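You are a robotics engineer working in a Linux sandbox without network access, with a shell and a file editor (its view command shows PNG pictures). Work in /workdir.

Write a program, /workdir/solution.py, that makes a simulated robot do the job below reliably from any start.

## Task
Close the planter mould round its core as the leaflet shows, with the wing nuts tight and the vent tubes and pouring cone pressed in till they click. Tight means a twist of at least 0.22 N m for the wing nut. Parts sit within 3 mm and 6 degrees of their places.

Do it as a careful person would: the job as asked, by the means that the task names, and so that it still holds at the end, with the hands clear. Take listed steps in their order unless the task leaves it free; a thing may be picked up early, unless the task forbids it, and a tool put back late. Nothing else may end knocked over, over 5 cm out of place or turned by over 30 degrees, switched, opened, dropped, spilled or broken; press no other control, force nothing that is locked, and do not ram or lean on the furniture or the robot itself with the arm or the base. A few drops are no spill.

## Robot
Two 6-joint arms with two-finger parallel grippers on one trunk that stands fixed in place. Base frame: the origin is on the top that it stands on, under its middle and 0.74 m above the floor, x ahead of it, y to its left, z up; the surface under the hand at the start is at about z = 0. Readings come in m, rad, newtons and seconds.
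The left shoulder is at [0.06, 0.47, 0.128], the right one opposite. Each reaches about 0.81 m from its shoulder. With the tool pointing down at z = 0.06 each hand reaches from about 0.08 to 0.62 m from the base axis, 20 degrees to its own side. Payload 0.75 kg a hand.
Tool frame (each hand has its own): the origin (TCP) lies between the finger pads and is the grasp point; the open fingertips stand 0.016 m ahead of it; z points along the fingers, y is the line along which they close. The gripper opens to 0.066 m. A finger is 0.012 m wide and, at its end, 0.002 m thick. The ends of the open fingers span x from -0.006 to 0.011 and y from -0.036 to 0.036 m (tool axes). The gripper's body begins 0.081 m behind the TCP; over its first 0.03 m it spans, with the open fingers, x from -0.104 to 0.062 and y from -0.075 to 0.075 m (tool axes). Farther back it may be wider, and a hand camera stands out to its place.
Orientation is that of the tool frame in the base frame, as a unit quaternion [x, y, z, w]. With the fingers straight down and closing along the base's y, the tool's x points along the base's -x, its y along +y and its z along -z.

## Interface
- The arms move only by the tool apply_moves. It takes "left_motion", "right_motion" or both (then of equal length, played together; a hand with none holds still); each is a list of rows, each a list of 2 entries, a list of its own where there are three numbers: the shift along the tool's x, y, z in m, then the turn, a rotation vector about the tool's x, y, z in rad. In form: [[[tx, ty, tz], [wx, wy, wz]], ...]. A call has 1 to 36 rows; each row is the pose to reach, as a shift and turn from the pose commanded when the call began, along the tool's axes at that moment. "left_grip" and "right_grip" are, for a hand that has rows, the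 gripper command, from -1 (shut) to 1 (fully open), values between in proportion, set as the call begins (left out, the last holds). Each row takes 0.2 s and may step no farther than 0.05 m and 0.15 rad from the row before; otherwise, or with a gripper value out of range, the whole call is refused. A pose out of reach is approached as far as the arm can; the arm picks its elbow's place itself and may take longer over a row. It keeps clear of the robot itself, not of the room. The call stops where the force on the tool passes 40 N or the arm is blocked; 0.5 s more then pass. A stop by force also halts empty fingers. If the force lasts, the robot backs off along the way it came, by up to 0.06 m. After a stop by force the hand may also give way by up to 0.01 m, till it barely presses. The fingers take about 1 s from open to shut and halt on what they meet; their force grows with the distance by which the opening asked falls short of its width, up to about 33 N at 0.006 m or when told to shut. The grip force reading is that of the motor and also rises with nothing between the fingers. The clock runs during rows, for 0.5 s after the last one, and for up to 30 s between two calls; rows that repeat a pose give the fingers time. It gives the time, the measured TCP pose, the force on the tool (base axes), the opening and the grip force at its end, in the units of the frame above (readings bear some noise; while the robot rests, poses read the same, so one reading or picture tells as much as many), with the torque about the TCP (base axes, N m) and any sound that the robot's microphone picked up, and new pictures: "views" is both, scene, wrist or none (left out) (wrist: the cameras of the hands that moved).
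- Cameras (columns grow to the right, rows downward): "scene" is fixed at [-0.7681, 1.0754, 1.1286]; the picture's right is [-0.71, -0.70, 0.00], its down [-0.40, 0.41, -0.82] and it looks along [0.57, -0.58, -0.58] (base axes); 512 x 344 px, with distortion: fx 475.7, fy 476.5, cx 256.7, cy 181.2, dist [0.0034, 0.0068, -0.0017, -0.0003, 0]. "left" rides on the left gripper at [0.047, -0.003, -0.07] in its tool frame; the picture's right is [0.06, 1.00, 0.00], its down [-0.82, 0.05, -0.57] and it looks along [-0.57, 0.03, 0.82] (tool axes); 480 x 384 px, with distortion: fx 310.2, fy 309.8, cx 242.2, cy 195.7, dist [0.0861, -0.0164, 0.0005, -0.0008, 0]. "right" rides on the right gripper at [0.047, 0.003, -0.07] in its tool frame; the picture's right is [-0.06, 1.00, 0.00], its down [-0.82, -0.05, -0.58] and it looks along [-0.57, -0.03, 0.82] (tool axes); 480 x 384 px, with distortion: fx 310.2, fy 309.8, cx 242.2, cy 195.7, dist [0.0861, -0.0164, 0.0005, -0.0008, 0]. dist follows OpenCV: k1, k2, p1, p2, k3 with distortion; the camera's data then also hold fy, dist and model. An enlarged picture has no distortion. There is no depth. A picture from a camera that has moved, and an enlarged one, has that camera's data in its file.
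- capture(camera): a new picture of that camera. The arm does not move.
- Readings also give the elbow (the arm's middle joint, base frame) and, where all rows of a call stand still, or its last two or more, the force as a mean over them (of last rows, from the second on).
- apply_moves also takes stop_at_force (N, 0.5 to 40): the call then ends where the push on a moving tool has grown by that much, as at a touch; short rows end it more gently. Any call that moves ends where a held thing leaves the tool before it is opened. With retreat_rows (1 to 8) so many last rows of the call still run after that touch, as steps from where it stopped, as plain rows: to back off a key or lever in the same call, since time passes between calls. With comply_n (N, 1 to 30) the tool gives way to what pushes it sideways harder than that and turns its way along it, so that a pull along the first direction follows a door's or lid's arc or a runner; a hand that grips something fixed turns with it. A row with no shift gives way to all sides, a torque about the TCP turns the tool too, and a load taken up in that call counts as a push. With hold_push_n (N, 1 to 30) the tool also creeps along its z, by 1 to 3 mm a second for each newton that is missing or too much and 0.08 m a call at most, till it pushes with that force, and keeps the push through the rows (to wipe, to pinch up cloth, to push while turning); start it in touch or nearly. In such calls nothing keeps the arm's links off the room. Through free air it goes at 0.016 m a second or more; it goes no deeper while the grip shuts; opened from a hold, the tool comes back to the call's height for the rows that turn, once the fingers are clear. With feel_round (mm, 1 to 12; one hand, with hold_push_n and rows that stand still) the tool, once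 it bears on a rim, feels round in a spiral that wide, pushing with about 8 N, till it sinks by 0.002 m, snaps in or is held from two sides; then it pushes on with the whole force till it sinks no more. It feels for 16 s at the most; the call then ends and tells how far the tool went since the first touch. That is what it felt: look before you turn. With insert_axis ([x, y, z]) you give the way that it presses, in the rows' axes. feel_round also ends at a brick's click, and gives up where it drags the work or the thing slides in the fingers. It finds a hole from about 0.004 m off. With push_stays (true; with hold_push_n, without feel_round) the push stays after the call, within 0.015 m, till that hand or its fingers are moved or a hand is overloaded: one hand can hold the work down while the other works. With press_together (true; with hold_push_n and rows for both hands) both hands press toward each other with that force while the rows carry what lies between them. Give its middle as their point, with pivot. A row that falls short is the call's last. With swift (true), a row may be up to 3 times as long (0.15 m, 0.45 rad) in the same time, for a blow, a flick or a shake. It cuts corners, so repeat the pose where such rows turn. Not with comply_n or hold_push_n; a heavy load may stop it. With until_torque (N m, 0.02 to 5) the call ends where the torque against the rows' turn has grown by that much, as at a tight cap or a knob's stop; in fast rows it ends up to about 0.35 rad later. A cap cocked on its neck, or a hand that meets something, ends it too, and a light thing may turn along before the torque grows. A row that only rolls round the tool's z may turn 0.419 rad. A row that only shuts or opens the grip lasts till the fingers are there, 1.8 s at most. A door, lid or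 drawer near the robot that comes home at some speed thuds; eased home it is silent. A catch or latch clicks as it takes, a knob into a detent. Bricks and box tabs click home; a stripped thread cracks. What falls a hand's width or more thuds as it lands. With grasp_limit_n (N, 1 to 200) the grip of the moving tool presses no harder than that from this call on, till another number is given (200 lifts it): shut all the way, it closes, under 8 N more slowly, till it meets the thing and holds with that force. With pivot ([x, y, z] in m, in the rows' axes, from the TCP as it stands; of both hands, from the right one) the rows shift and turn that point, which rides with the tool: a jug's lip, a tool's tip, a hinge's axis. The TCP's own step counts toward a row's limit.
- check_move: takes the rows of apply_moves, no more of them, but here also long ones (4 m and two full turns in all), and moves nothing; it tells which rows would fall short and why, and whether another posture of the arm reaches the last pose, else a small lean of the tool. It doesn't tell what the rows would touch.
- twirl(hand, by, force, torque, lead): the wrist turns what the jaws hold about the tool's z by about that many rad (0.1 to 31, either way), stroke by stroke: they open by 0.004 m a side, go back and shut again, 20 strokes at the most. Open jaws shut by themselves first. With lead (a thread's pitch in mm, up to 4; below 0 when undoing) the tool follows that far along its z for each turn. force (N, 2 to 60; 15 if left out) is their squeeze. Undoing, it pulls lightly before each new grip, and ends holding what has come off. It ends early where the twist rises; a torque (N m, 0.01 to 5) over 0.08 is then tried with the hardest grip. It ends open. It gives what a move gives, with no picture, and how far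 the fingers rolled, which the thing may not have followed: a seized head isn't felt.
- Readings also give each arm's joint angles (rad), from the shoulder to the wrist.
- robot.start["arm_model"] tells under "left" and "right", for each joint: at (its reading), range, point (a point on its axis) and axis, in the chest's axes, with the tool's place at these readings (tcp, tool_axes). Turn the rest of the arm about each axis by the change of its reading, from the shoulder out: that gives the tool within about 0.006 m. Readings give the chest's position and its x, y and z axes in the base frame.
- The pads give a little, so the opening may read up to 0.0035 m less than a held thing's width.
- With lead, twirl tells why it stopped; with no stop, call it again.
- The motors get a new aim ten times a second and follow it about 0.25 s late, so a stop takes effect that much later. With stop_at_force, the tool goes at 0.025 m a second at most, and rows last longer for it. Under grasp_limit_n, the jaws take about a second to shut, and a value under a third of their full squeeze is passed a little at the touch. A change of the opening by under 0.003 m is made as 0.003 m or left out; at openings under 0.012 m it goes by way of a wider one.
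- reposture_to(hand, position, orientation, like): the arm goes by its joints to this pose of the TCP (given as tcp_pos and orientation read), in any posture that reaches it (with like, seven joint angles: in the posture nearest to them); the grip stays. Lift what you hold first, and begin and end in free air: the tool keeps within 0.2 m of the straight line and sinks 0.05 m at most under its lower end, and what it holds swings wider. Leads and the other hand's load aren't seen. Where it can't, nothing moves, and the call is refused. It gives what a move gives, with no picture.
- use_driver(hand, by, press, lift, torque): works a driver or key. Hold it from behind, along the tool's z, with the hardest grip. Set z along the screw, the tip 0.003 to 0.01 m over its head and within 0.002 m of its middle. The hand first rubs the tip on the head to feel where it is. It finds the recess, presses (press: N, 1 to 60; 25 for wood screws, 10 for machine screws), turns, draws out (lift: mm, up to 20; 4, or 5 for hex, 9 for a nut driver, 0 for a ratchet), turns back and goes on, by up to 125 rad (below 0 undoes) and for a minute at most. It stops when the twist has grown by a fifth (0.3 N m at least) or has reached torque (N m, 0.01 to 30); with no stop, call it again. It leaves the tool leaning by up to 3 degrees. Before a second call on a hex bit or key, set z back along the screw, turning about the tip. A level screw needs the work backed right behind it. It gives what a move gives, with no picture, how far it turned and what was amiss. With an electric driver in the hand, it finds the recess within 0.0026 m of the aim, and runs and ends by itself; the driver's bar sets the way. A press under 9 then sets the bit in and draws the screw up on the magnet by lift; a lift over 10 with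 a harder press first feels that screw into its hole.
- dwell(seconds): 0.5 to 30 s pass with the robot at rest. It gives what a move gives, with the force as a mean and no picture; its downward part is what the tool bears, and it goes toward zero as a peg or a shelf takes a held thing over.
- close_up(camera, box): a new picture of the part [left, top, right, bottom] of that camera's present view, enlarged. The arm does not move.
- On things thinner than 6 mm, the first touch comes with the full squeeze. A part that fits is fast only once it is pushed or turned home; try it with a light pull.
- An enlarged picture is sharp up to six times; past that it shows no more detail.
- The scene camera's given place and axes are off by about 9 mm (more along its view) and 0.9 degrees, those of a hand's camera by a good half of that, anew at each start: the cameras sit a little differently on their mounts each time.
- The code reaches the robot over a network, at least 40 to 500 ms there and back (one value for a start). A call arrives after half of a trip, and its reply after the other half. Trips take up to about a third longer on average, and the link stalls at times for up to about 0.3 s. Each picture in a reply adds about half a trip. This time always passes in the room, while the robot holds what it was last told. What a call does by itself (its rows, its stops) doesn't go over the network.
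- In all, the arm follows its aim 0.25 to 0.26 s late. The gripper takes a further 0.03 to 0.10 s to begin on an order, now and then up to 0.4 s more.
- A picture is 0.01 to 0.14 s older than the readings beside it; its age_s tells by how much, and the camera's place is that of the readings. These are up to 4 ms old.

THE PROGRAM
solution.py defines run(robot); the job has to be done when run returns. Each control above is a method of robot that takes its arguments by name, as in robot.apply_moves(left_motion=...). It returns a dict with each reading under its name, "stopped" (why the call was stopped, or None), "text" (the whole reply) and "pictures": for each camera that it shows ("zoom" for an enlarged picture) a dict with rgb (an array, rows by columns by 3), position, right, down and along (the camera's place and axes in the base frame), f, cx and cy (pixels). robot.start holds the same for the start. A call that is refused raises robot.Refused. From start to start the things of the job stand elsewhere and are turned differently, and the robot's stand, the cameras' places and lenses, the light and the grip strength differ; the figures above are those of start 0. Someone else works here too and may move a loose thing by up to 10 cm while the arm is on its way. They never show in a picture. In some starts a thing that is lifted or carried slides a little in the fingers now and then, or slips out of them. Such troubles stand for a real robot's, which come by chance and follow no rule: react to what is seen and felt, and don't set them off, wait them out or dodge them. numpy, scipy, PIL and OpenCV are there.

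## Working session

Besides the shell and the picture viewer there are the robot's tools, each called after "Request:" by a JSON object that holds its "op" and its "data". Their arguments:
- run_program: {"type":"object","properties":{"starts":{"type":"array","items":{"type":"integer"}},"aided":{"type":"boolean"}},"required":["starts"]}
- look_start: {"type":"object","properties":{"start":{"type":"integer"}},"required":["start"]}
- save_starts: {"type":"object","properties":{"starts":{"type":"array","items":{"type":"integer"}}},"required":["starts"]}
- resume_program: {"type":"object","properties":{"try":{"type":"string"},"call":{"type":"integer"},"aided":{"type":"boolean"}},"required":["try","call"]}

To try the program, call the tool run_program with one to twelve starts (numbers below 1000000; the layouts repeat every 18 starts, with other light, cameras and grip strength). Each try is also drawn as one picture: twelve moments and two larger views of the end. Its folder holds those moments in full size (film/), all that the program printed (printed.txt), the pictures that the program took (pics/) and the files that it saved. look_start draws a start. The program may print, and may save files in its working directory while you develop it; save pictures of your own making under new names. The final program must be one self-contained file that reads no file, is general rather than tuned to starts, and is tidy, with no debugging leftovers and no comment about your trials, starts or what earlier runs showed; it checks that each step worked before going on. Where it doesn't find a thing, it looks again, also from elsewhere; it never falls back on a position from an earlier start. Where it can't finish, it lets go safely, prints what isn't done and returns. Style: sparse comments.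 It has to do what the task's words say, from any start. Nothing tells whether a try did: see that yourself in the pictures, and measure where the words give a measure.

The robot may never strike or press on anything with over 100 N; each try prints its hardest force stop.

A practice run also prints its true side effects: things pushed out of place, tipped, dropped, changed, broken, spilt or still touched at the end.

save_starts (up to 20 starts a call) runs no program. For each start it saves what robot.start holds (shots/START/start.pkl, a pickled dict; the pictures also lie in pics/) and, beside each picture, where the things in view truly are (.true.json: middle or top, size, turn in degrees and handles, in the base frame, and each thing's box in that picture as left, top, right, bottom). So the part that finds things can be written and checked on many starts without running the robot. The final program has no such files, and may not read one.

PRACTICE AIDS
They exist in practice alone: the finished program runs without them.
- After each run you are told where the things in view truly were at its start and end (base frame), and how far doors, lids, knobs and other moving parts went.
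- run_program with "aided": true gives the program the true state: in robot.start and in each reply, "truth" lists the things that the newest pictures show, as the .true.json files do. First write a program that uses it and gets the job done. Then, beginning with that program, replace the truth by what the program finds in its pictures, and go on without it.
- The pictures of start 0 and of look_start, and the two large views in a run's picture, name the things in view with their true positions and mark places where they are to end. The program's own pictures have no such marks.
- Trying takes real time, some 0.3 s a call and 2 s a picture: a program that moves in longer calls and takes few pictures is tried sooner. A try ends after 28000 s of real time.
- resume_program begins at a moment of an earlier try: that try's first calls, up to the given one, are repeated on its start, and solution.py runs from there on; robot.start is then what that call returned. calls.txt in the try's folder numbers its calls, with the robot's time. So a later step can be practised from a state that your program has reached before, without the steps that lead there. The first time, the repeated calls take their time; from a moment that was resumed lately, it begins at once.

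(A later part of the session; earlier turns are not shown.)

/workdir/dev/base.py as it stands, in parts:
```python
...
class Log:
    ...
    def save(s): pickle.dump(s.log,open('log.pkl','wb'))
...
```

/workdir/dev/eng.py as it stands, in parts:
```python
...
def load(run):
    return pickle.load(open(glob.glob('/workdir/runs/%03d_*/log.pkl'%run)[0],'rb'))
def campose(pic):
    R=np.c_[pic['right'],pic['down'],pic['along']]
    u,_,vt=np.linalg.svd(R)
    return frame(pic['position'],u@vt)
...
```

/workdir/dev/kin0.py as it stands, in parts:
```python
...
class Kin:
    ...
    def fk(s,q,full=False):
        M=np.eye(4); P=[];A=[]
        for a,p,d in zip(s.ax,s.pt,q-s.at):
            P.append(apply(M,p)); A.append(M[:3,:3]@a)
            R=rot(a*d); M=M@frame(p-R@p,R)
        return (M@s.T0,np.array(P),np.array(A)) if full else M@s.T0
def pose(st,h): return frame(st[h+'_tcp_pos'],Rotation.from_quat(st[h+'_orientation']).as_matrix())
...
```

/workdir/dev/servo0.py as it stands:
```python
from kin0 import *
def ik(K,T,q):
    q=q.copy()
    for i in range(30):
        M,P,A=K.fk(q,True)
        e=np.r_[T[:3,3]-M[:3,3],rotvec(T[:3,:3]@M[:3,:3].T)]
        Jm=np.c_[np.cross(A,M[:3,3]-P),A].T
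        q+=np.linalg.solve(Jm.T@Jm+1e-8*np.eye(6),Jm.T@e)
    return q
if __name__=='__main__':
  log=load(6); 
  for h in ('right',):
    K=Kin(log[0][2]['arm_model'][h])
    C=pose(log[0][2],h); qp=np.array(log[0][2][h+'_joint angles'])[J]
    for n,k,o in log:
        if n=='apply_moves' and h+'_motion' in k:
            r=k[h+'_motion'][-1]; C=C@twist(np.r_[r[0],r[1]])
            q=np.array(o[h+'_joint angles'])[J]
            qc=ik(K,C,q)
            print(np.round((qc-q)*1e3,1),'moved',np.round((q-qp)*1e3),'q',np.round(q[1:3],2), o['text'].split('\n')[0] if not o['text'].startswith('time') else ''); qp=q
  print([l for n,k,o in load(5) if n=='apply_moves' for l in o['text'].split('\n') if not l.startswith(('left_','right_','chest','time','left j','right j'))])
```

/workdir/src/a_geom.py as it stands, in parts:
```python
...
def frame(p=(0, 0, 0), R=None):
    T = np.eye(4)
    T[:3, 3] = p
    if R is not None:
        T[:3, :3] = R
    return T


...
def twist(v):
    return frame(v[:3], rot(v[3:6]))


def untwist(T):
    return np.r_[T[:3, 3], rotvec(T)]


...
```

View /workdir/tmp/m.png

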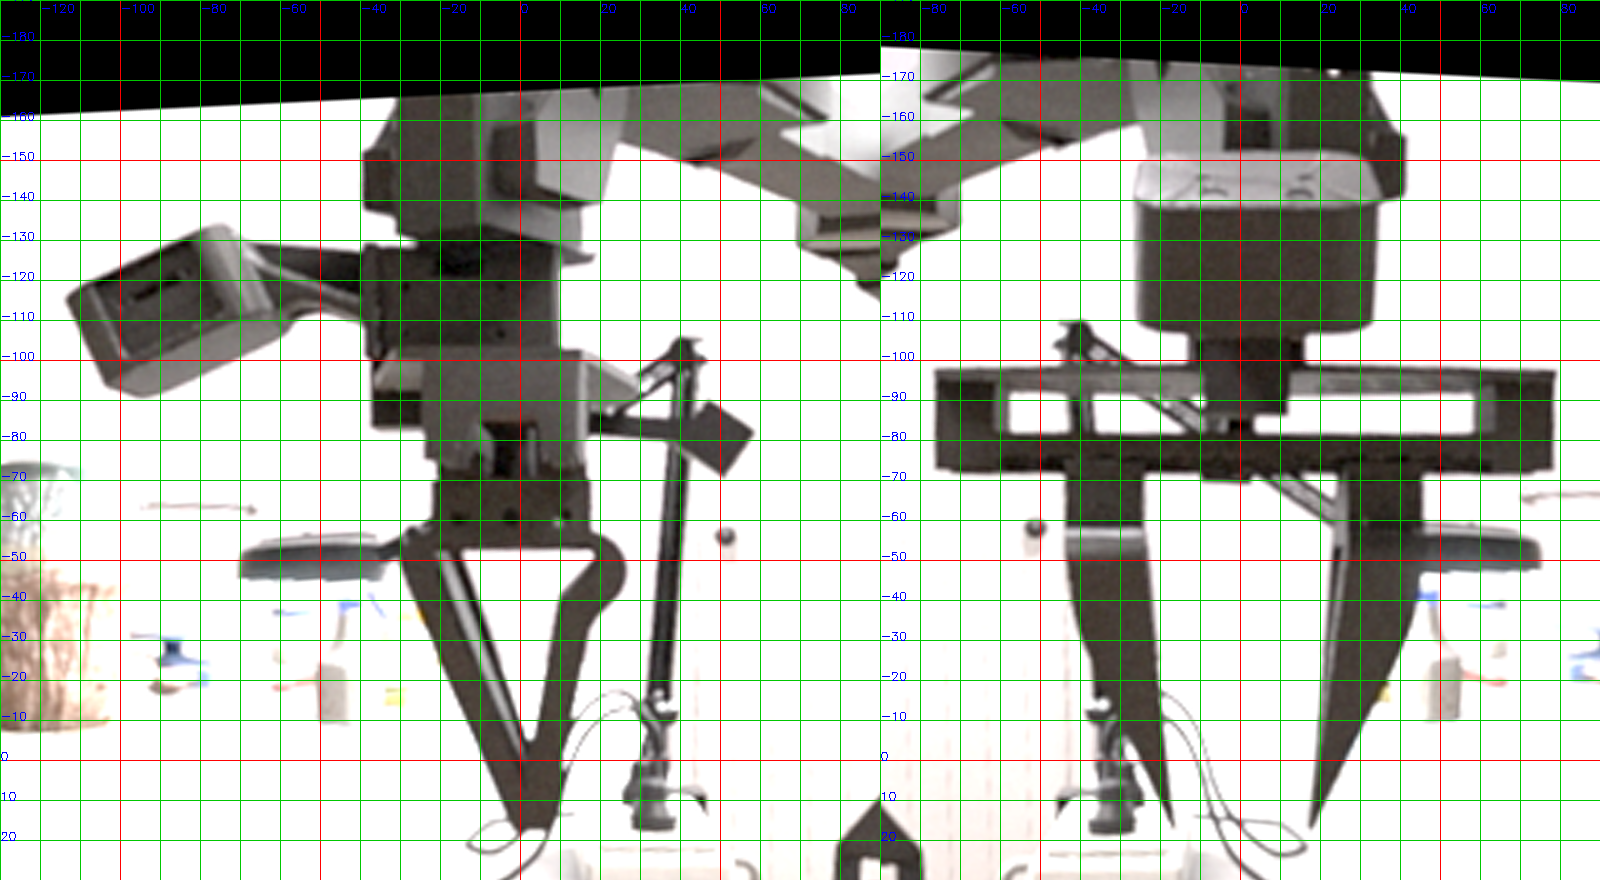

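```bash
cd /workdir; cat > dev/servo2.py <<'E'
from servo0 import *
for run in (5,6,8):
  log=load(run)
  for h in ('right','left'):
    K=Kin(log[0][2]['arm_model'][h])
    C=pose(log[0][2],h); qp=np.array(log[0][2][h+'_joint angles'])[J]
    L=[];Tq=[];MV=[]
    for n,k,o in log:
        if n=='apply_moves' and h+'_motion' in k:
            r=k[h+'_motion'][-1]; C=C@twist(np.r_[r[0],r[1]])
            q=np.array(o[h+'_joint angles'])[J]
            M,P,A=K.fk(q,True)
            qc=ik(K,M@inv(pose(o,h))@C,q)
            Jm=np.c_[np.cross(A,M[:3,3]-P),A]
            tau=Jm@np.r_[o[h+'_ft_force'],o[h+'_torque']]
            if run==5 and h=='right': print(np.round((qc-q)*1e3,1),np.round(tau,2),np.round((q-qp)*1e3))
            L.append(qc-q);Tq.append(tau);MV.append(q-qp); qp=q
    L=np.array(L);Tq=np.array(Tq)
    if len(L)>5:
        print(run,h,len(L))
        for j in range(6):
            c=np.polyfit(Tq[:,j],L[:,j]*1e3,1); print('  j',j,c,np.std(np.polyval(c,Tq[:,j])-L[:,j]*1e3),np.std(L[:,j]*1e3), np.abs(Tq[:,j]).max())
print(o['text'])
E
cd dev; python3 servo2.py
```

```text
[ -3.3  16.1 -32.4  14.4   9.1   0.6] [ 0.05  0.82  2.16  0.02  0.62 -0.12] [ 972. -333.  128.  -14.  188.  962.]
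[  14.2 -102.5  209.3   23.3 -131.4   28.7] [ 0.1  -0.69  0.09  0.11  0.81 -0.13] [  740.  1049. -1506.    -1.   457.   736.]
[  14.5  101.  -239.5   23.5  102.8   16.8] [ 0.24 -0.93 -4.13  0.06 -3.65  0.13] [ -39. -244.  590.   15. -342. -546.]
[  16.1   66.1 -165.7   21.7   63.4   21.7] [ 0.37 -1.26 -4.34  0.18 -3.48  0.13] [ -75.  -68.   76.    5.  -19. -611.]
[  16.6   96.  -195.9   22.3   74.    23. ] [0.31 1.93 4.26 0.18 3.06 0.11] [ -71.   12.  -40.   -1.   14. -590.]
[  20.3  338.2 -685.4    0.8  327.3   11.7] [0.22 0.54 1.64 0.03 1.87 0.14] [ -53.  216. -359.    1.  150. -576.]
[    11.2  25323.5 -50589.6     14.5  25248.4   -348.9] [-0.   -0.22  0.98  0.04  1.89  0.08] [  -1.  114. -210.   -1.   96. -155.]
[  -8.1  284.2 -572.5   17.8  258.7 -365.4] [-0.04 -1.52 -4.45 -0.03 -3.57 -0.16] [  42. -295.  562.   -4. -251.  714.]
[-221.    92.5 -127.9  304.7   75.  -683.7] [-0.51  0.36 -2.22 -0.27 -1.46 -0.08] [ 113. -648. 1061.  -36. -864.  651.]
[ -653.3   256.6  -172.7 -5116.4   324.7  4532.3] [-0.46 -0.36 -2.46 -0.33 -0.94 -0.06] [  77. -487.  653. -220. -504.  256.]
[ -34362.9   99100.7 -143762.  -314124.3 -111695.6 -267241.5] [ 0.09  1.42  2.57 -0.01  2.78  0.13] [ -105.  1397. -2183.   263.  1689.  -290.]
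[ -9446.4  12769.4 -23584.5 -30586.8   3781.2  41833.8] [ 1.18 -0.88 -3.87 -0.23 -3.64 -0.14] [ 347. -156.  426. -433. -236.  220.]
[  -247.7   1079.2   -860.4  44041.8 -12070.9  39931.2] [ 1.11  1.18  3.42 -0.38  2.7   0.09] [-712. -110.  136.  870.  -80. -485.]
[  29.4  441.3 -812.3  -51.7  554.  -353.8] [ 0.46  2.36  1.65  0.21  0.13 -0.13] [ 360.  -43.  -16. -445.  -33.  248.]
[ 12608.4  20492.8 -41222.4 363205.1  39651.2 386362.7] [-0.45  1.49  3.18 -0.2   2.98 -0.11] [   7.   -6. -396.    0.  372.   17.]
[ -3117.6  -1729.    5591.8  40819.6    -19.3 -38023.9] [-0.62  1.1   2.34 -0.14  2.81 -0.11] [ 117.  311. -171.    1. -122. 1154.]
[  9482.   18467.7 -28601.8   7500.1    506.6  35749.7] [-0.38  0.45  1.38 -0.05  1.96 -0.17] [  0.  31. -60.  -1.  20.  56.]
[ 237.2  356.5 -647.7   -7.5  499.1  522.3] [ 0.03  0.06 -2.68  0.09 -1.68  0.13] [-150. -902. 1622.   10. -712. -192.]
[ 293.2  245.3 -516.7  -22.4  479.9  569.3] [ 0.35 -0.49 -2.52  0.39 -1.25  0.13] [-123.   -7.   94.   -5.  -85. -909.]
[ 317.2  197.6 -473.5  -42.4  482.2  592.4] [0.28 0.58 2.92 0.26 1.46 0.1 ] [ -94.   16.   -9.    1.   -9. -885.]
[ 289.2  170.2 -445.9  -59.5  482.   565.8] [0.51 0.49 2.37 0.4  1.28 0.1 ] [ -38.   89. -104.    0.   12. -828.]
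[ 865.   329.6 -547.8 -576.6  554.5 1301.8] [-0.65 -0.64 -2.52 -0.22 -1.13 -0.06] [-112. -716.  726.  240. -497. 1069.]
[ 169.8  249.7 -542.1  122.1  476.5  499.7] [-0.22  0.28  2.9  -0.13  1.67 -0.12] [  246.   976. -1040.  -274.   907.   380.]
[ 131.5  408.2 -742.9  111.9  653.2  178.6] [ 0.58 -0.07 -2.53 -0.32 -1.45 -0.11] [ 421. -278.  455. -402. -359.  560.]
[ 343.7  -81.  -199.2  -42.6  172.2  754.5] [ 0.84  0.67  2.85 -0.25  1.28  0.07] [ -864.    86.  -117.   812.   108. -1105.]
[ 255.4  301.4 -589.8  -20.1  506.2  538.3] [-0.29  0.53  2.86 -0.18  1.45 -0.08] [ 510. -129.   49. -377. -173. 1657.]
[ 209.4  312.2 -611.7  -16.   509.5  489.1] [-0.3   0.44  2.85 -0.16  1.52 -0.07] [  26.  101. -122.   -7.   34.  815.]
[ 193.3  282.3 -580.1  -38.2  503.9  485.3] [ 0.43  0.81  3.04 -0.02  1.54 -0.19] [-42.  72. -93.  10.  10. 729.]
[ 830.7    9.1 -415.9 -129.5  580.1 1051.8] [ 0.32  1.02  1.23  0.31 -0.21  0.15] [ -916.  -473.   149.    11.   340. -2462.]
5 right 29
  j 0 [-2868.6631  -401.7949] 7100.995992052104 7227.827488413316 1.1823869096242654
  j 1 [4274.0716 4803.91  ] 18410.015725793328 18824.170445585063 2.362894698553839
  j 2 [-1600.5361 -9357.904 ] 28050.980613571428 28402.708864390035 4.448750425161825
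  j 3 [-60266.9089   2304.8644] 89051.41205300984 89987.21223014593 0.40166872518750074
  j 4 [-1368.7235 -1181.1624] 22387.26479963179 22570.376161294993 3.652492641090615
  j 5 [-195818.3004    4832.5888] 85030.24134748532 88138.36709311427 0.19027754024910112
5 left 17
  j 0 [-4468.6995 -2513.0433] 11746.356889638226 11980.369238708228 1.3756888235468034
  j 1 [ 2662.5444 -1627.465 ] 9574.25728779123 10056.536296630835 2.221622358434768
  j 2 [  -19.7933 -4679.6042] 20970.47964292633 20970.56036868378 4.1944946221997315
  j 3 [-25714.1366  -7804.3625] 45095.08081941226 45336.0542435683 0.469973756727479
  j 4 [  736.4079 -1107.8489] 12351.695356600994 12467.386676466675 3.606454152942603
  j 5 [-28899.9181   9988.5126] 35809.919499328345 35970.396511189865 0.1587441214131539
6 right 32
  j 0 [-5.0239 -0.8379] 3.779317996716124 4.548651369554502 1.0896377354154867
  j 1 [ 5.9449 -3.4645] 9.313293532037111 10.421227781561507 2.3556947926196736
  j 2 [-2.1345 -1.4291] 6.45639777589279 8.985998443999572 4.849427954886905
  j 3 [13.5422 13.1875] 7.074039889151694 7.540046487768034 0.30849216404748536
  j 4 [-0.1282  0.0152] 5.348594019212077 5.353639331669941 4.178054326162028
  j 5 [-61.6707  -6.0626] 6.8457515587417594 9.662681274480185 0.18831184405159007
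6 left 35
  j 0 [-5.2663 -4.7173] 3.789018547282411 4.167290164409243 0.7291162835675943
  j 1 [6.3511 0.7326] 3.854473875853604 4.822470759833882 0.9750927874121356
  j 2 [-2.7132 -3.2496] 3.9211528249427907 7.473754093291241 3.5772001536655553
  j 3 [-4.6808  7.6901] 4.305049965260985 4.404033937876633 0.44061699505708773
  j 4 [-0.8921  4.5387] 3.476496138250214 3.6454974393289876 1.79925862319365
  j 5 [-44.9766  -6.3216] 4.127168806522248 6.624236414442817 0.1736875116470219
8 left 11
  j 0 [-11.3593 -11.0074] 3.7257469445913842 4.863047383513448 0.5148218407153234
  j 1 [ 9.3676 -4.7555] 3.5492709170442347 5.366421188989264 0.873619415457376
  j 2 [-3.4929 -6.5759] 2.9487644128552373 7.5508612427428545 3.0474121967687813
  j 3 [ 8.404  15.5203] 1.915471867378888 2.2028234128224238 0.3055572716774986
  j 4 [1.4195 4.1799] 2.3531997189138174 2.800150800934844 1.449209525464914
  j 5 [-21.538  -12.2463] 3.4263126138226783 3.806978028215659 0.16026089963190052
6.01 times; it has an f, cx and cy of its own
```

```bash
cd /workdir; cat > solution.py <<'E'
import sys; sys.path.insert(0,'/workdir/dev')
from base import Log, down
from servo0 import *
def run(robot):
    r=Log(robot)
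    h='right'
    try:
        K=Kin(robot.start['arm_model'][h])
        q0=np.array(r.state[h+'_joint angles'])[J]
        qc=q0.copy()
        def step(d,hold=0,n=1):
            nonlocal qc
            rows=[untwist(inv(K.fk(qc))@K.fk(qc+d*i/n)) for i in range(1,n+1)]
            rows=[[x[:3].tolist(),x[3:].tolist()] for x in rows]; rows+=rows[-1:]*hold
            o=r.apply_moves(right_motion=rows); qc=qc+d
            q=np.array(o[h+'_joint angles'])[J]
            print(np.round((qc-q0)*1e3),np.round((qc-q)*1e3),o[h+'_ft_force'],o[h+'_torque'])
        s=np.array([1,1,-1,1,1,1.])
        step(0*s)
        step(.05*s,n=2)
        step(0*s)
        for i in range(9): step(-.003*s)
        for i in range(9): step(.003*s)
        step(-.02*s); step(0*s); step(.02*s); step(0*s)
        step(-.2*s,n=4); step(0*s);step(0*s); step(.2*s,n=4);step(0*s);step(0*s)
        print(r.state['text'])
        p=r.close_up(camera='right',box=[0,0,480,384])['pictures']['zoom']
        print({k:v for k,v in p.items() if k!='rgb'})
    finally: r.save()
E
```

```text
(no output)
```

Request:
{"op": "run_program", "data": {"starts": [14], "aided": true}}

```text
start 14: the program ran to its end; ended at 26 s after 32 calls; force stops 0; side effects: none; picture: runs/009_start14/film.png
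truly, at the start (base frame, m): mould plate middle [0.31, 0.008, 0.063], turned -90.0 degrees; mould core middle [0.5, 0.069, 0.035], turned 166.0 degrees; mould quarter middle [0.344, 0.511, 0.045], turned 125.0 degrees; flange clip middle [0.247, 0.384, 0.047], turned 90.0 degrees; mould quarter middle [0.335, 0.284, 0.045], turned 125.0 degrees; flange clip middle [0.299, 0.384, 0.047], turned 90.0 degrees; mould quarter middle [0.445, 0.174, 0.045], turned -114.0 degrees; flange clip middle [0.351, 0.384, 0.047], turned 90.0 degrees; mould quarter middle [0.525, 0.322, 0.045], turned 26.0 degrees; flange clip middle [0.403, 0.384, 0.047], turned 90.0 degrees; mould lid middle [0.265, -0.198, 0.015], turned -94.0 degrees; wing nut middle [0.22, -0.31, 0.009], turned 176.0 degrees; vent tube middle [0.438, 0.05, 0.007], turned 73.0 degrees; wing nut middle [0.419, -0.5, 0.009], turned 51.0 degrees; vent tube middle [0.319, -0.477, 0.007], turned 73.0 degrees; wing nut middle [0.263, -0.47, 0.009], turned -113.0 degrees
truly, at the end (base frame, m): mould plate middle [0.31, 0.008, 0.063], turned -90.0 degrees; mould core middle [0.5, 0.069, 0.035], turned 166.0 degrees; mould quarter middle [0.344, 0.511, 0.045], turned 125.0 degrees; flange clip middle [0.247, 0.384, 0.047], turned 90.0 degrees; mould quarter middle [0.335, 0.284, 0.045], turned 125.0 degrees; flange clip middle [0.299, 0.384, 0.047], turned 90.0 degrees; mould quarter middle [0.445, 0.174, 0.045], turned -114.0 degrees; flange clip middle [0.351, 0.384, 0.047], turned 90.0 degrees; mould quarter middle [0.525, 0.322, 0.045], turned 26.0 degrees; flange clip middle [0.403, 0.384, 0.047], turned 90.0 degrees; mould lid middle [0.265, -0.198, 0.015], turned -94.0 degrees; wing nut middle [0.22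, -0.31, 0.009], turned 176.0 degrees; vent tube middle [0.438, 0.05, 0.007], turned 73.0 degrees; wing nut middle [0.419, -0.5, 0.009], turned 51.0 degrees; vent tube middle [0.319, -0.477, 0.007], turned 73.0 degrees; wing nut middle [0.263, -0.47, 0.009], turned -113.0 degrees
1.] [  3.   6. -12.   8.   5.   1.] [-7.2, 3.2, -4.2] [-0.13, -0.09, 0.1]
[ 44.  44. -44.  44.  44.  44.] [  6.   9. -13.   4.   6.   4.] [-8.0, 3.1, -4.2] [-0.07, -0.12, 0.09]
[ 47.  47. -47.  47.  47.  47.] [ 6.  5. -7.  3. -2.  4.] [-9.6, 2.5, -5.2] [-0.11, -0.1, 0.15]
[ 50.  50. -50.  50.  50.  50.] [  5.   8. -10.   6.   1.   3.] [-6.9, 2.6, -2.0] [0.0, 0.08, 0.13]
[ 30.  30. -30.  30.  30.  30.] [ -5. -12.   3.  -2.   1.  -6.] [10.6, -4.5, 2.8] [0.1, 0.06, -0.14]
[ 30.  30. -30.  30.  30.  30.] [ -3. -11.   3.  -2.   2.  -6.] [10.8, -5.2, 2.8] [0.08, 0.09, -0.13]
[ 50.  50. -50.  50.  50.  50.] [  5.   9. -17.   4.   5.   5.] [-8.8, 3.9, -3.8] [-0.1, -0.05, 0.1]
[ 50.  50. -50.  50.  50.  50.] [  5.   8. -16.   4.   3.   5.] [-8.5, 2.9, -3.3] [-0.11, -0.09, 0.1]
[-150. -150.  150. -150. -150. -150.] [  0. -20.  15.  -7.  -8.   0.] [7.7, -5.0, 2.9] [0.12, 0.0, -0.1]
[-150. -150.  150. -150. -150. -150.] [  0. -20.  13.  -7.  -7.   0.] [7.9, -5.5, 3.0] [0.2, 0.01, -0.13]
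[-150. -150.  150. -150. -150. -150.] [  0. -20.  13.  -7.  -7.   0.] [5.7, -2.3, 0.7] [0.06, -0.03, -0.12]
[ 50.  50. -50.  50.  50.  50.] [  9.   4. -10.   6.   5.  14.] [-8.3, 4.1, -3.1] [-0.13, -0.07, 0.08]
[ 50.  50. -50.  50.  50.  50.] [ 9.  2. -9.  4.  3. 12.] [-9.1, 3.4, -3.3] [-0.13, -0.11, 0.13]
[ 50.  50. -50.  50.  50.  50.] [ 9.  2. -7.  4.  3. 12.] [-7.8, 3.9, -3.4] [-0.12, -0.1, 0.11]
time_s: 25.8
left_tcp_pos: [0.4296, 0.3799, 0.2179]
left_orientation: [0.001, 1.0, 0.003, -0.01]
left_ft_force: [0.1, 0.3, -0.3]
left_mean force: [0.26, 0.29, 0.28]
left_torque: [0.02, -0.02, 0.02]
left_finger_gap: 0.0659
left_gripper_force: 0.0
left_joint angles: [0.239, 0.086, 0.0, 1.501, 0.0, 1.578, 0.237]
left_elbow: [0.1419, 0.4501, 0.4219]
right_tcp_pos: [0.3921, -0.6254, 0.2017]
right_orientation: [0.002, 0.999, 0.038, -0.026]
right_ft_force: [-7.8, 3.9, -3.4]
right_mean force: [-8.66, 3.45, -4.01]
right_torque: [-0.12, -0.1, 0.11]
right_finger_gap: 0.0659
right_gripper_force: 0.1
right_joint angles: [-0.463, 0.079, 0.0, 1.564, 0.044, 1.578, -0.461]
right_elbow: [0.1338, -0.5069, 0.4219]
right joints allow a turn about the tool's z of: [3.491, -2.443]
chest position: [-0.0001, 0.0, 0.1279]
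chest axes: [[1.0, 0.0, 0.0], [0.0, 1.0, 0.0], [0.0, 0.0, 1.0]]
{'position': array([ 0.3486, -0.6283,  0.2744]), 'right': array([0.0662, 0.9952, 0.0718]), 'down': array([ 0.8447, -0.0943,  0.5268]), 'along': array([ 0.531 ,  0.0258, -0.847 ]), 'f': 318.8, 'cx': 241.5, 'cy': 195.6, 'age_s': 0.031}
```

```bash
cd /workdir; head -24 runs/009_start14/printed.txt; python3 - <<'E'
import pickle,numpy as np
np.set_printoptions(precision=4, suppress=True, linewidth=200)
log=pickle.load(open('/workdir/runs/009_start14/log.pkl','rb'))
print(log[0][2]['arm_model']['right'])
print(log[0][2].keys())
for n,k,o in log[3:22]: print(o['right_tcp_pos'],o['right_joint angles'],o['chest position'])
E
```

```text
[0. 0. 0. 0. 0. 0.] [0. 0. 0. 0. 0. 0.] [-0.9, 0.8, 0.2] [-0.11, -0.08, -0.09]
[ 50.  50. -50.  50.  50.  50.] [  3.   8. -12.   6.   5.   3.] [-9.1, 3.4, -4.5] [-0.12, -0.07, 0.13]
[ 50.  50. -50.  50.  50.  50.] [  3.   8. -12.   6.   3.   3.] [-8.9, 2.8, -4.1] [-0.09, -0.09, 0.14]
[ 47.  47. -47.  47.  47.  47.] [ 0.  5. -7.  3. -2.  0.] [-9.2, 4.3, -4.1] [-0.09, -0.11, 0.04]
[ 44.  44. -44.  44.  44.  44.] [-3.  2. -4. -0. -1. -3.] [-0.7, 0.7, -0.2] [0.1, 0.1, -0.08]
[ 41.  41. -41.  41.  41.  41.] [-2. -1. -1. -3. -4. -4.] [-0.4, 1.7, -0.4] [0.06, 0.06, -0.13]
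[ 38.  38. -38.  38.  38.  38.] [-5. -4.  2.  1. -4. -7.] [1.2, 0.5, 0.7] [0.1, 0.1, -0.09]
[ 35.  35. -35.  35.  35.  35.] [-5. -7.  5. -2. -1. -7.] [6.3, -2.0, 2.7] [0.11, 0.12, -0.12]
[ 32.  32. -32.  32.  32.  32.] [ -6. -10.   6.   2.  -3.  -6.] [8.5, -2.4, 3.7] [0.08, 0.12, -0.12]
[ 29.  29. -29.  29.  29.  29.] [ -6. -13.   5.  -1.   0.  -6.] [10.5, -3.6, 3.1] [0.06, 0.14, -0.1]
[ 26.  26. -26.  26.  26.  26.] [ -3. -16.   8.  -4.  -2.  -4.] [10.2, -3.8, 2.8] [0.0, -0.03, -0.16]
[ 23.  23. -23.  23.  23.  23.] [ -6. -14.   6.   2.  -1.  -7.] [9.4, -4.3, 2.2] [0.1, 0.1, -0.07]
[ 26.  26. -26.  26.  26.  26.] [-3. -9. -0.  5.  4. -4.] [10.9, -4.8, 2.7] [0.1, 0.1, -0.01]
[ 29.  29. -29.  29.  29.  29.] [-0. -6. -3.  6.  1. -1.] [-1.7, 0.5, -3.1] [-0.18, -0.07, 0.05]
[ 32.  32. -32.  32.  32.  32.] [ 3. -3. -6. -0.  1.  2.] [-2.6, 1.1, -2.8] [-0.01, 0.07, 0.01]
[ 35.  35. -35.  35.  35.  35.] [ 4. -0. -8.  3.  6.  4.] [-1.9, 0.5, -2.6] [-0.01, -0.11, 0.13]
[ 38.  38. -38.  38.  38.  38.] [ 5.  3. -9.  6.  2.  3.] [-7.1, 2.2, -3.4] [-0.04, -0.01, 0.12]
[ 41.  41. -41.  41.  41.  41.] [  3.   6. -12.   8.   5.   1.] [-7.2, 3.2, -4.2] [-0.13, -0.09, 0.1]
[ 44.  44. -44.  44.  44.  44.] [  6.   9. -13.   4.   6.   4.] [-8.0, 3.1, -4.2] [-0.07, -0.12, 0.09]
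[ 47.  47. -47.  47.  47.  47.] [ 6.  5. -7.  3. -2.  4.] [-9.6, 2.5, -5.2] [-0.11, -0.1, 0.15]
[ 50.  50. -50.  50.  50.  50.] [  5.   8. -10.   6.   1.   3.] [-6.9, 2.6, -2.0] [0.0, 0.08, 0.13]
[ 30.  30. -30.  30.  30.  30.] [ -5. -12.   3.  -2.   1.  -6.] [10.6, -4.5, 2.8] [0.1, 0.06, -0.14]
[ 30.  30. -30.  30.  30.  30.] [ -3. -11.   3.  -2.   2.  -6.] [10.8, -5.2, 2.8] [0.08, 0.09, -0.13]
[ 50.  50. -50.  50.  50.  50.] [  5.   9. -17.   4.   5.   5.] [-8.8, 3.9, -3.8] [-0.1, -0.05, 0.1]
{'at': [-0.50423, 0.03211, 0.0, 1.60762, -0.00262, 1.53013, -0.49916], 'range': [[-3.05433, 3.05433], [-1.81514, 1.22173], [0.0, 0.0], [0.03491, 3.10669], [-3.05433, 3.05433], [-1.8326, 2.19911], [-3.05433, 3.05433]], 'point': [[0.06, -0.47, -0.048], [0.06, -0.47, 0.0], [0.06, -0.47, 0.0], [0.1206, -0.5034, 0.298], [0.2953, -0.5998, 0.2842], [0.3826, -0.648, 0.2773], [0.3799, -0.6468, 0.1726]], 'axis': [[0.0, 0.0, 1.0], [0.4831, 0.8756, 0.0], [0.0, 0.0, 0.0], [0.4831, 0.8756, 0.0], [0.8735, -0.4819, -0.069], [0.4829, 0.8757, -0.0026], [-0.0261, 0.0114, -0.9996]], 'slides': [False, False, False, False, False, False, False], 'tcp': [0.3775, -0.6457, 0.0776], 'tool_axes': [[-0.9997, 0.0055, 0.0254], [0.0057, 0.9999, 0.0113], [-0.0253, 0.0114, -0.9996]]}
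dict_keys(['stopped', 'text', 'time_s', 'left_tcp_pos', 'left_orientation', 'left_ft_force', 'left_torque', 'left_finger_gap', 'left_gripper_force', 'left_joint angles', 'left_elbow', 'right_tcp_pos', 'right_orientation', 'right_ft_force', 'right_torque', 'right_finger_gap', 'right_gripper_force', 'right_joint angles', 'right_elbow', 'chest position', 'chest axes', 'truth', 'pictures', 'arm_model'])
[0.3912, -0.6236, 0.2024] [-0.457, 0.073, 0.0, 1.569, 0.042, 1.578, -0.452] [-0.0001, 0.0, 0.1279]
[0.3912, -0.6236, 0.2026] [-0.457, 0.073, 0.0, 1.567, 0.042, 1.58, -0.452] [-0.0001, 0.0, 0.1279]
[0.392, -0.624, 0.2026] [-0.457, 0.073, 0.0, 1.567, 0.042, 1.576, -0.452] [-0.0001, 0.0, 0.1279]
[0.3916, -0.6249, 0.2025] [-0.461, 0.073, 0.0, 1.567, 0.042, 1.576, -0.454] [-0.0001, 0.0, 0.1279]
[0.3912, -0.6266, 0.2026] [-0.461, 0.073, 0.0, 1.567, 0.035, 1.573, -0.454] [-0.0001, 0.0, 0.1279]
[0.3915, -0.6279, 0.2026] [-0.464, 0.073, 0.0, 1.567, 0.035, 1.567, -0.457] [-0.0001, 0.0, 0.1279]
[0.3912, -0.63, 0.2023] [-0.466, 0.073, 0.0, 1.569, 0.028, 1.566, -0.461] [-0.0001, 0.0, 0.1279]
[0.3904, -0.6316, 0.2011] [-0.469, 0.073, 0.0, 1.573, 0.028, 1.56, -0.464] [-0.0001, 0.0, 0.1279]
[0.3896, -0.6329, 0.2012] [-0.475, 0.073, 0.0, 1.573, 0.028, 1.559, -0.469] [-0.0001, 0.0, 0.1279]
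[0.3884, -0.6344, 0.2018] [-0.475, 0.068, 0.0, 1.578, 0.019, 1.555, -0.469] [-0.0001, 0.0, 0.1279]
[0.3879, -0.6343, 0.2013] [-0.475, 0.066, 0.0, 1.581, 0.019, 1.553, -0.469] [-0.0001, 0.0, 0.1279]
[0.3869, -0.6335, 0.2014] [-0.475, 0.066, 0.0, 1.581, 0.021, 1.559, -0.469] [-0.0001, 0.0, 0.1279]
[0.3873, -0.6316, 0.2018] [-0.475, 0.066, 0.0, 1.581, 0.03, 1.562, -0.469] [-0.0001, 0.0, 0.1279]
[0.3878, -0.6315, 0.2017] [-0.473, 0.066, 0.0, 1.58, 0.03, 1.56, -0.468] [-0.0001, 0.0, 0.1279]
[0.3876, -0.6302, 0.2024] [-0.471, 0.066, 0.0, 1.578, 0.03, 1.567, -0.464] [-0.0001, 0.0, 0.1279]
[0.3887, -0.6284, 0.2025] [-0.466, 0.066, 0.0, 1.578, 0.031, 1.567, -0.459] [-0.0001, 0.0, 0.1279]
[0.3897, -0.6269, 0.2031] [-0.466, 0.066, 0.0, 1.576, 0.038, 1.569, -0.459] [-0.0001, 0.0, 0.1279]
[0.3902, -0.6254, 0.2033] [-0.463, 0.073, 0.0, 1.567, 0.042, 1.58, -0.456] [-0.0001, 0.0, 0.1279]
[0.3911, -0.6241, 0.2032] [-0.459, 0.073, 0.0, 1.567, 0.042, 1.58, -0.452] [-0.0001, 0.0, 0.1279]
```

```bash
cd /workdir; cat > solution.py <<'E'
import sys; sys.path.insert(0,'/workdir/dev')
from base import Log, down
from servo0 import *
def run(robot):
    r=Log(robot)
    h='right'
    try:
        K=Kin(robot.start['arm_model'][h])
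        q0=np.array(r.state[h+'_joint angles'])[J]
        qc=q0.copy()
        def step(d,hold=0,n=1):
            nonlocal qc
            rows=[untwist(inv(K.fk(qc))@K.fk(qc+d*i/n)) for i in range(1,n+1)]
            rows=[[x[:3].tolist(),x[3:].tolist()] for x in rows]; rows+=rows[-1:]*hold
            o=r.apply_moves(right_motion=rows); qc=qc+d
            p=r.close_up(camera='right',box=[0,0,480,384])['pictures']['zoom'] if 0 else None
            q=ik(K,pose(o,h),qc)
        s=np.array([1,1,-1,1,1,1.])
        for i in range(4): step(.2*s,n=4); step(-.2*s,n=4)
        s=np.array([1,0,0,0,0,0.])
        for i in range(3): step(.4*s,n=8); step(-.4*s,n=8)
        s=np.array([0,0,0,0,0,1.])
        for i in range(3): step(1.*s,n=8); step(-1.*s,n=8)
        s=np.array([1,-1,-1,-1,1,1.])
        for i in range(5): step(.03*s,n=2); step(-.03*s,n=2)
    finally: r.save()
E
cat > dev/servo3.py <<'E'
from servo0 import *
log=load(int(sys.argv[1])); h='right'
K=Kin(log[0][2]['arm_model'][h])
for hyp in 'AB':
    C=pose(log[0][2],h); st=log[0][2]; qp=np.array(st[h+'_joint angles'])[J]
    print(hyp)
    for n,k,o in log:
        if n=='apply_moves':
            r=k[h+'_motion'][-1]
            if hyp=='A': C=C@twist(np.r_[r[0],r[1]])
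            else:
                R=pose(st,h)[:3,:3]; C=frame(C[:3,3]+R@r[0],rot(R@r[1])@C[:3,:3])
            q=np.array(o[h+'_joint angles'])[J]
            print(np.round((ik(K,C,q)-q)*1e3).astype(int),np.sign(np.round((q-qp)*100)).astype(int),o[h+'_tcp_pos'] if hyp=='A' else ''); qp=q; st=o
E
```

```text
(no output)
```

Request:
{"op": "run_program", "data": {"starts": [14], "aided": true}}

```text
start 14: the program ran to its end; ended at 48 s after 30 calls; force stops 0; side effects: none; picture: runs/010_start14/film.png
truly, at the start (base frame, m): mould plate middle [0.31, 0.008, 0.063], turned -90.0 degrees; mould core middle [0.5, 0.069, 0.035], turned 166.0 degrees; mould quarter middle [0.344, 0.511, 0.045], turned 125.0 degrees; flange clip middle [0.247, 0.384, 0.047], turned 90.0 degrees; mould quarter middle [0.335, 0.284, 0.045], turned 125.0 degrees; flange clip middle [0.299, 0.384, 0.047], turned 90.0 degrees; mould quarter middle [0.445, 0.174, 0.045], turned -114.0 degrees; flange clip middle [0.351, 0.384, 0.047], turned 90.0 degrees; mould quarter middle [0.525, 0.322, 0.045], turned 26.0 degrees; flange clip middle [0.403, 0.384, 0.047], turned 90.0 degrees; mould lid middle [0.265, -0.198, 0.015], turned -94.0 degrees; wing nut middle [0.22, -0.31, 0.009], turned 176.0 degrees; vent tube middle [0.438, 0.05, 0.007], turned 73.0 degrees; wing nut middle [0.419, -0.5, 0.009], turned 51.0 degrees; vent tube middle [0.319, -0.477, 0.007], turned 73.0 degrees; wing nut middle [0.263, -0.47, 0.009], turned -113.0 degrees
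truly, at the end (base frame, m): mould plate middle [0.31, 0.008, 0.063], turned -90.0 degrees; mould core middle [0.5, 0.069, 0.035], turned 166.0 degrees; mould quarter middle [0.344, 0.511, 0.045], turned 125.0 degrees; flange clip middle [0.247, 0.384, 0.047], turned 90.0 degrees; mould quarter middle [0.335, 0.284, 0.045], turned 125.0 degrees; flange clip middle [0.299, 0.384, 0.047], turned 90.0 degrees; mould quarter middle [0.445, 0.174, 0.045], turned -114.0 degrees; flange clip middle [0.351, 0.384, 0.047], turned 90.0 degrees; mould quarter middle [0.525, 0.322, 0.045], turned 26.0 degrees; flange clip middle [0.403, 0.384, 0.047], turned 90.0 degrees; mould lid middle [0.265, -0.198, 0.015], turned -94.0 degrees; vent tube middle [0.438, 0.05, 0.007], turned 73.0 degrees; wing nut middle [0.419, -0.5, 0.009], turned 51.0 degrees; vent tube middle [0.319, -0.477, 0.007], turned 73.0 degrees; wing nut middle [0.263, -0.47, 0.009], turned -113.0 degrees; vent tube middle [0.49, -0.059, 0.007], turned 48.0 degrees
```

```bash
cd /workdir/dev; python3 servo3.py 10
```

```text
A
[  2  13 -15   9   6   4] [ 1  1 -1  1  1  1] [0.4322, -0.5488, 0.1953]
[ -4 -12   8  -4  -8  -5] [-1 -1  1 -1 -1 -1] [0.3799, -0.6442, 0.2038]
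[  1  10 -14   8  11   6] [ 1  1 -1  1  1  1] [0.4334, -0.5482, 0.1938]
[ -6 -22  17  -4  -8 -10] [-1 -1  1 -1 -1 -1] [0.3824, -0.6451, 0.2027]
[-1  8 -8  4  4  0] [ 1  1 -1  1  1  1] [0.4339, -0.5473, 0.1952]
[ -4 -10  -2  -4  -1  -3] [-1 -1  1 -1 -1 -1] [0.3787, -0.6437, 0.2017]
[ -1  11 -14   9   4   0] [ 1  1 -1  1  1  1] [0.4326, -0.5475, 0.1946]
[ -4 -17   3  -6   3  -5] [-1 -1  1 -1 -1 -1] [0.3811, -0.6448, 0.2006]
[ 7 -7  1  3 -2 -1] [ 1 -1  0 -1  1 -1] [0.4209, -0.5113, 0.2031]
[-2 -3 -2 -1 -4 -1] [-1  0  0  0  0  0] [0.3771, -0.6444, 0.2041]
[ 0 -5  1  6 -1 -1] [ 1  0  0 -1  0  0] [0.4215, -0.5094, 0.2037]
[-7 -3  3  3 -4 -1] [-1  0  0  0  0  0] [0.3786, -0.6439, 0.2055]
[ 0 -5  7  3 -4 -2] [1 0 0 0 0 0] [0.422, -0.5089, 0.2052]
[-7 -3  0  3 -2 -5] [-1  0  1  0  0  0] [0.3781, -0.6438, 0.205]
[-2 -1  0 -1 -2 11] [-1  0  0  0  0  1] [0.3774, -0.6449, 0.205]
[-2 -1  0  1 -1 -7] [ 0  0  0  0  0 -1] [0.3777, -0.6451, 0.2051]
[-2 -1  0  1 -2  7] [0 0 0 0 0 1] [0.3775, -0.6451, 0.2052]
[-2 -1  0 -1 -2 -5] [ 0  0  0  0  0 -1] [0.3778, -0.6448, 0.2052]
[-2 -1  0 -4 -2 13] [0 0 0 0 0 1] [0.3778, -0.6445, 0.2053]
[ 0 -1  1 -1  1 -8] [ 0  0  0  0  0 -1] [0.3784, -0.6453, 0.2056]
[  5 -10 -11  -3   0   8] [ 1 -1 -1 -1  1  1] [0.3759, -0.641, 0.2187]
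[-7 11  1  3 -1 -7] [-1  1  1  1 -1 -1] [0.378, -0.6438, 0.2105]
[  9  -8 -15  -6   3   9] [ 1 -1 -1 -1  1  1] [0.3755, -0.6408, 0.2179]
[-6 15  0  3  1 -5] [-1  1  1  1 -1 -1] [0.3777, -0.6435, 0.2111]
[ 10  -5 -18  -4   7  11] [ 1 -1 -1 -1  1  1] [0.375, -0.6416, 0.2186]
[ 0  9  3 -2  1  0] [-1  1  1  1 -1 -1] [0.3781, -0.6454, 0.2106]
[  9  -8 -16  -3   3   9] [ 1 -1 -1 -1  1  1] [0.3751, -0.6415, 0.2183]
[-4  9  3  1  1 -5] [-1  1  1  1 -1 -1] [0.378, -0.6448, 0.2101]
[ 10 -14 -13  -3   5   9] [ 1 -1 -1 -1  1  1] [0.3763, -0.6429, 0.2171]
[-2  6  7  1 -2 -3] [-1  1  1  1 -1 -1] [0.3785, -0.6453, 0.2102]
B
[  2  13 -15   9   6   4] [ 1  1 -1  1  1  1] 
[ -4 -12   5  -4  -5  -6] [-1 -1  1 -1 -1 -1] 
[  1  10 -18   9  15   7] [ 1  1 -1  1  1  1] 
[ -6 -21  10  -2  -3 -11] [-1 -1  1 -1 -1 -1] 
[ -3  10 -18   8   9   1] [ 1  1 -1  1  1  1] 
[ -5  -7 -14   0   6  -5] [-1 -1  1 -1 -1 -1] 
[ -3  13 -27  13  12   1] [ 1  1 -1  1  1  1] 
[ -5 -15 -13  -1  14  -8] [-1 -1  1 -1 -1 -1] 
[  2  -6 -17  11   9  -7] [ 1 -1  0 -1  1 -1] 
[ -4  -7 -16   4   7  -5] [-1  0  0  0  0  0] 
[ -5  -9 -15  15  10  -7] [ 1  0  0 -1  0  0] 
[-10  -8 -14  10   7  -5] [-1  0  0  0  0  0] 
[ -5 -11  -8  12   7  -8] [1 0 0 0 0 0] 
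[-11 -12 -13  11   8 -10] [-1  0  1  0  0  0] 
[  5 -12 -11 -13   5  17] [-1  0  0  0  0  1] 
[ -7 -13 -10  11   5 -14] [ 0  0  0  0  0 -1] 
[  4 -13  -9  -9   3  12] [0 0 0 0 0 1] 
[ -7 -12 -11   9   5 -12] [ 0  0  0  0  0 -1] 
[  4 -12 -11 -14   6  18] [0 0 0 0 0 1] 
[ -5 -13  -9  10   6 -15] [ 0  0  0  0  0 -1] 
[  0 -21 -22   7   6   1] [ 1 -1 -1 -1  1  1] 
[-12  -2  -7  13   4 -13] [-1  1  1  1 -1 -1] 
[  5 -21 -23   4   8   3] [ 1 -1 -1 -1  1  1] 
[-10   0  -5  13   5 -10] [-1  1  1  1 -1 -1] 
[  6 -20 -23   6  11   7] [ 1 -1 -1 -1  1  1] 
[-4 -9  1  8  5 -3] [-1  1  1  1 -1 -1] 
[  5 -25 -18   7   6   6] [ 1 -1 -1 -1  1  1] 
[ -8 -11   4  11   4  -7] [-1  1  1  1 -1 -1] 
[  7 -34 -12   7   8   7] [ 1 -1 -1 -1  1  1] 
[ -6 -16  11  11   0  -4] [-1  1  1  1 -1 -1] 
```

```bash
cd /workdir; cat > solution.py <<'E'
import sys; sys.path.insert(0,'/workdir/dev')
from base import Log, down
from servo0 import *
def run(robot):
    r=Log(robot)
    h='right'
    try:
        K=Kin(robot.start['arm_model'][h])
        q0=np.array(r.state[h+'_joint angles'])[J]
        qc=q0.copy()
        def show(o,t):
            p=r.close_up(camera='right',box=[0,0,480,384])['pictures']['zoom']
            C=campose(p)
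            if not hasattr(show,'X'): show.X=inv(K.fk(q0))@C
            q=ik(K,frame(o[h+'_tcp_pos'],(C@inv(show.X))[:3,:3]),qc)
            open('o.txt','a').write('%s %s %s %s\n'%(t,np.round((qc-q)*1e3,1),np.round((K.fk(qc)[:3,3]-o[h+'_tcp_pos'])*1e3,1),o['time_s']))
        def step(d,hold=0,n=1,t='',**k):
            nonlocal qc
            rows=[untwist(inv(K.fk(qc))@K.fk(qc+d*i/n)) for i in range(1,n+1)]
            rows=[[x[:3].tolist(),x[3:].tolist()] for x in rows]; rows+=rows[-1:]*hold
            o=r.apply_moves(right_motion=rows,**k); qc=qc+d
            show(o,t)
        show(robot.start,'start')
        s=np.array([1,1,-1,1,1,1.])
        step(.1*s,n=2,t='move')
        for i in range(5): step(0*s,t='still')
        for i in range(3): step(0*s,hold=20,t='long')
        step(-.1*s,n=2,t='move')
        for i in range(3): show(r.dwell(seconds=5),'dwell')
        for i in range(4):
            step(.06*s,n=20,t='slow+'); step(-.06*s,n=20,t='slow-')
        for i in range(4):
            step(.06*s,n=1,t='fast+'); step(-.06*s,n=1,t='fast-')
    finally: r.save()
E
```

```text
(no output)
```

Request:
{"op": "run_program", "data": {"starts": [14], "aided": true}}

```text
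start 14: the program ran to its end; ended at 83 s after 59 calls; force stops 0; side effects: none; picture: runs/011_start14/film.png
truly, at the start (base frame, m): mould plate middle [0.31, 0.008, 0.063], turned -90.0 degrees; mould core middle [0.5, 0.069, 0.035], turned 166.0 degrees; mould quarter middle [0.344, 0.511, 0.045], turned 125.0 degrees; flange clip middle [0.247, 0.384, 0.047], turned 90.0 degrees; mould quarter middle [0.335, 0.284, 0.045], turned 125.0 degrees; flange clip middle [0.299, 0.384, 0.047], turned 90.0 degrees; mould quarter middle [0.445, 0.174, 0.045], turned -114.0 degrees; flange clip middle [0.351, 0.384, 0.047], turned 90.0 degrees; mould quarter middle [0.525, 0.322, 0.045], turned 26.0 degrees; flange clip middle [0.403, 0.384, 0.047], turned 90.0 degrees; mould lid middle [0.265, -0.198, 0.015], turned -94.0 degrees; wing nut middle [0.22, -0.31, 0.009], turned 176.0 degrees; vent tube middle [0.438, 0.05, 0.007], turned 73.0 degrees; wing nut middle [0.419, -0.5, 0.009], turned 51.0 degrees; vent tube middle [0.319, -0.477, 0.007], turned 73.0 degrees; wing nut middle [0.263, -0.47, 0.009], turned -113.0 degrees
truly, at the end (base frame, m): mould plate middle [0.31, 0.008, 0.063], turned -90.0 degrees; mould core middle [0.5, 0.069, 0.035], turned 166.0 degrees; mould quarter middle [0.344, 0.511, 0.045], turned 125.0 degrees; flange clip middle [0.247, 0.384, 0.047], turned 90.0 degrees; mould quarter middle [0.335, 0.284, 0.045], turned 125.0 degrees; flange clip middle [0.299, 0.384, 0.047], turned 90.0 degrees; mould quarter middle [0.445, 0.174, 0.045], turned -114.0 degrees; flange clip middle [0.351, 0.384, 0.047], turned 90.0 degrees; mould quarter middle [0.525, 0.322, 0.045], turned 26.0 degrees; flange clip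 middle [0.403, 0.384, 0.047], turned 90.0 degrees; mould lid middle [0.265, -0.198, 0.015], turned -94.0 degrees; wing nut middle [0.22, -0.31, 0.009], turned 176.0 degrees; vent tube middle [0.438, 0.05, 0.007], turned 73.0 degrees; wing nut middle [0.419, -0.5, 0.009], turned 51.0 degrees; vent tube middle [0.319, -0.477, 0.007], turned 73.0 degrees; wing nut middle [0.263, -0.47, 0.009], turned -113.0 degrees
```

```bash
cd /workdir; cat runs/011*/o.txt
```

```text
start [-0.2 -0.8 -1.  -0.   1.8 -0.2] [-0.2  0.   0.6] 0.0
move [  3.7  10.4 -11.8   6.3   4.3   8.1] [ 3.2  1.5 -0.4] 1.1
still [  3.3   9.8 -10.7   6.    4.    7.3] [ 2.9  1.4 -0.5] 1.9
still [  3.2   9.6 -10.2   6.    3.9   7.2] [ 2.8  1.4 -0.6] 2.8
still [ 3.   8.4 -8.9  5.9  4.1  7.1] [ 2.4  1.5 -0.5] 3.7
still [ 3.   8.3 -8.4  5.9  4.   7. ] [ 2.3  1.5 -0.6] 4.6
still [ 2.9  8.2 -8.1  5.9  4.2  6.9] [ 2.2  1.5 -0.6] 5.5
long [ 2.8  8.2 -7.5  5.7  4.4  6.8] [ 2.   1.5 -0.8] 10.4
long [ 2.2  7.4 -6.   5.5  4.1  6.2] [ 1.6  1.4 -0.9] 15.3
long [ 1.9  7.1 -6.   5.3  4.4  6. ] [ 1.5  1.3 -0.8] 20.1
move [ -5.5 -15.4   9.8  -0.8  -6.1 -11.5] [-2.9 -0.9  2.7] 21.2
dwell [ -4.6 -13.    6.5  -0.4  -5.  -10.2] [-2.1 -0.9  2.8] 26.9
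dwell [ -3.9 -11.6   5.5  -0.3  -4.9  -9.8] [-1.7 -0.8  2.6] 32.6
dwell [ -2.9 -10.3   5.2  -0.3  -5.4  -8.8] [-1.3 -0.6  2.2] 38.2
slow+ [  5.7   9.  -12.7   3.6   6.4   1.8] [3.1 1.6 0.4] 42.9
slow- [ -2.9 -14.1   5.6  -2.8   0.6  -5.8] [-2.9 -0.3  3.5] 47.6
slow+ [  8.1   7.8 -11.    2.1   3.7   4.4] [3.4 2.1 0.3] 52.3
slow- [ -2.8 -17.   10.5  -2.   -4.9  -3.1] [-3.   0.   3.1] 57.0
slow+ [ 5.8  2.4 -8.   4.5  1.   2. ] [2.8 2.  1.4] 61.7
slow- [ -5.5 -14.4   8.   -1.7  -4.2  -6.7] [-2.9 -1.1  2.9] 66.4
slow+ [ 6.4  3.7 -6.6  0.8  0.8  3.6] [2.4 1.6 0.5] 71.1
slow- [ -5.6 -14.8   7.5  -3.5  -3.1  -5.7] [-3.2 -1.4  3.2] 75.8
fast+ [  2.8  11.9 -16.7   6.1   2.9   5.8] [4.5 0.3 0.4] 76.7
fast- [-4.  -9.4  1.1 -2.7  0.1 -6.3] [-1.8 -1.3  3.1] 77.5
fast+ [  4.3  13.  -18.    2.5   5.4   6.8] [4.3 0.2 0.4] 78.4
fast- [-2.2 -9.1 -2.3 -0.3  3.1 -4.4] [-1.1 -0.4  4. ] 79.3
fast+ [  1.2  11.2 -17.1   5.    5.6   4.6] [ 3.7 -0.2  0.8] 80.2
fast- [-4.9 -6.3 -3.3 -0.5  1.9 -8.5] [-1.  -1.6  3.3] 81.0
fast+ [  3.8  17.1 -24.    5.6  10.1   4.5] [5.1 0.3 0.7] 81.9
fast- [ -0.6 -15.    6.4  -3.1   0.3  -5.7] [-2.7  0.5  3.6] 82.8
```

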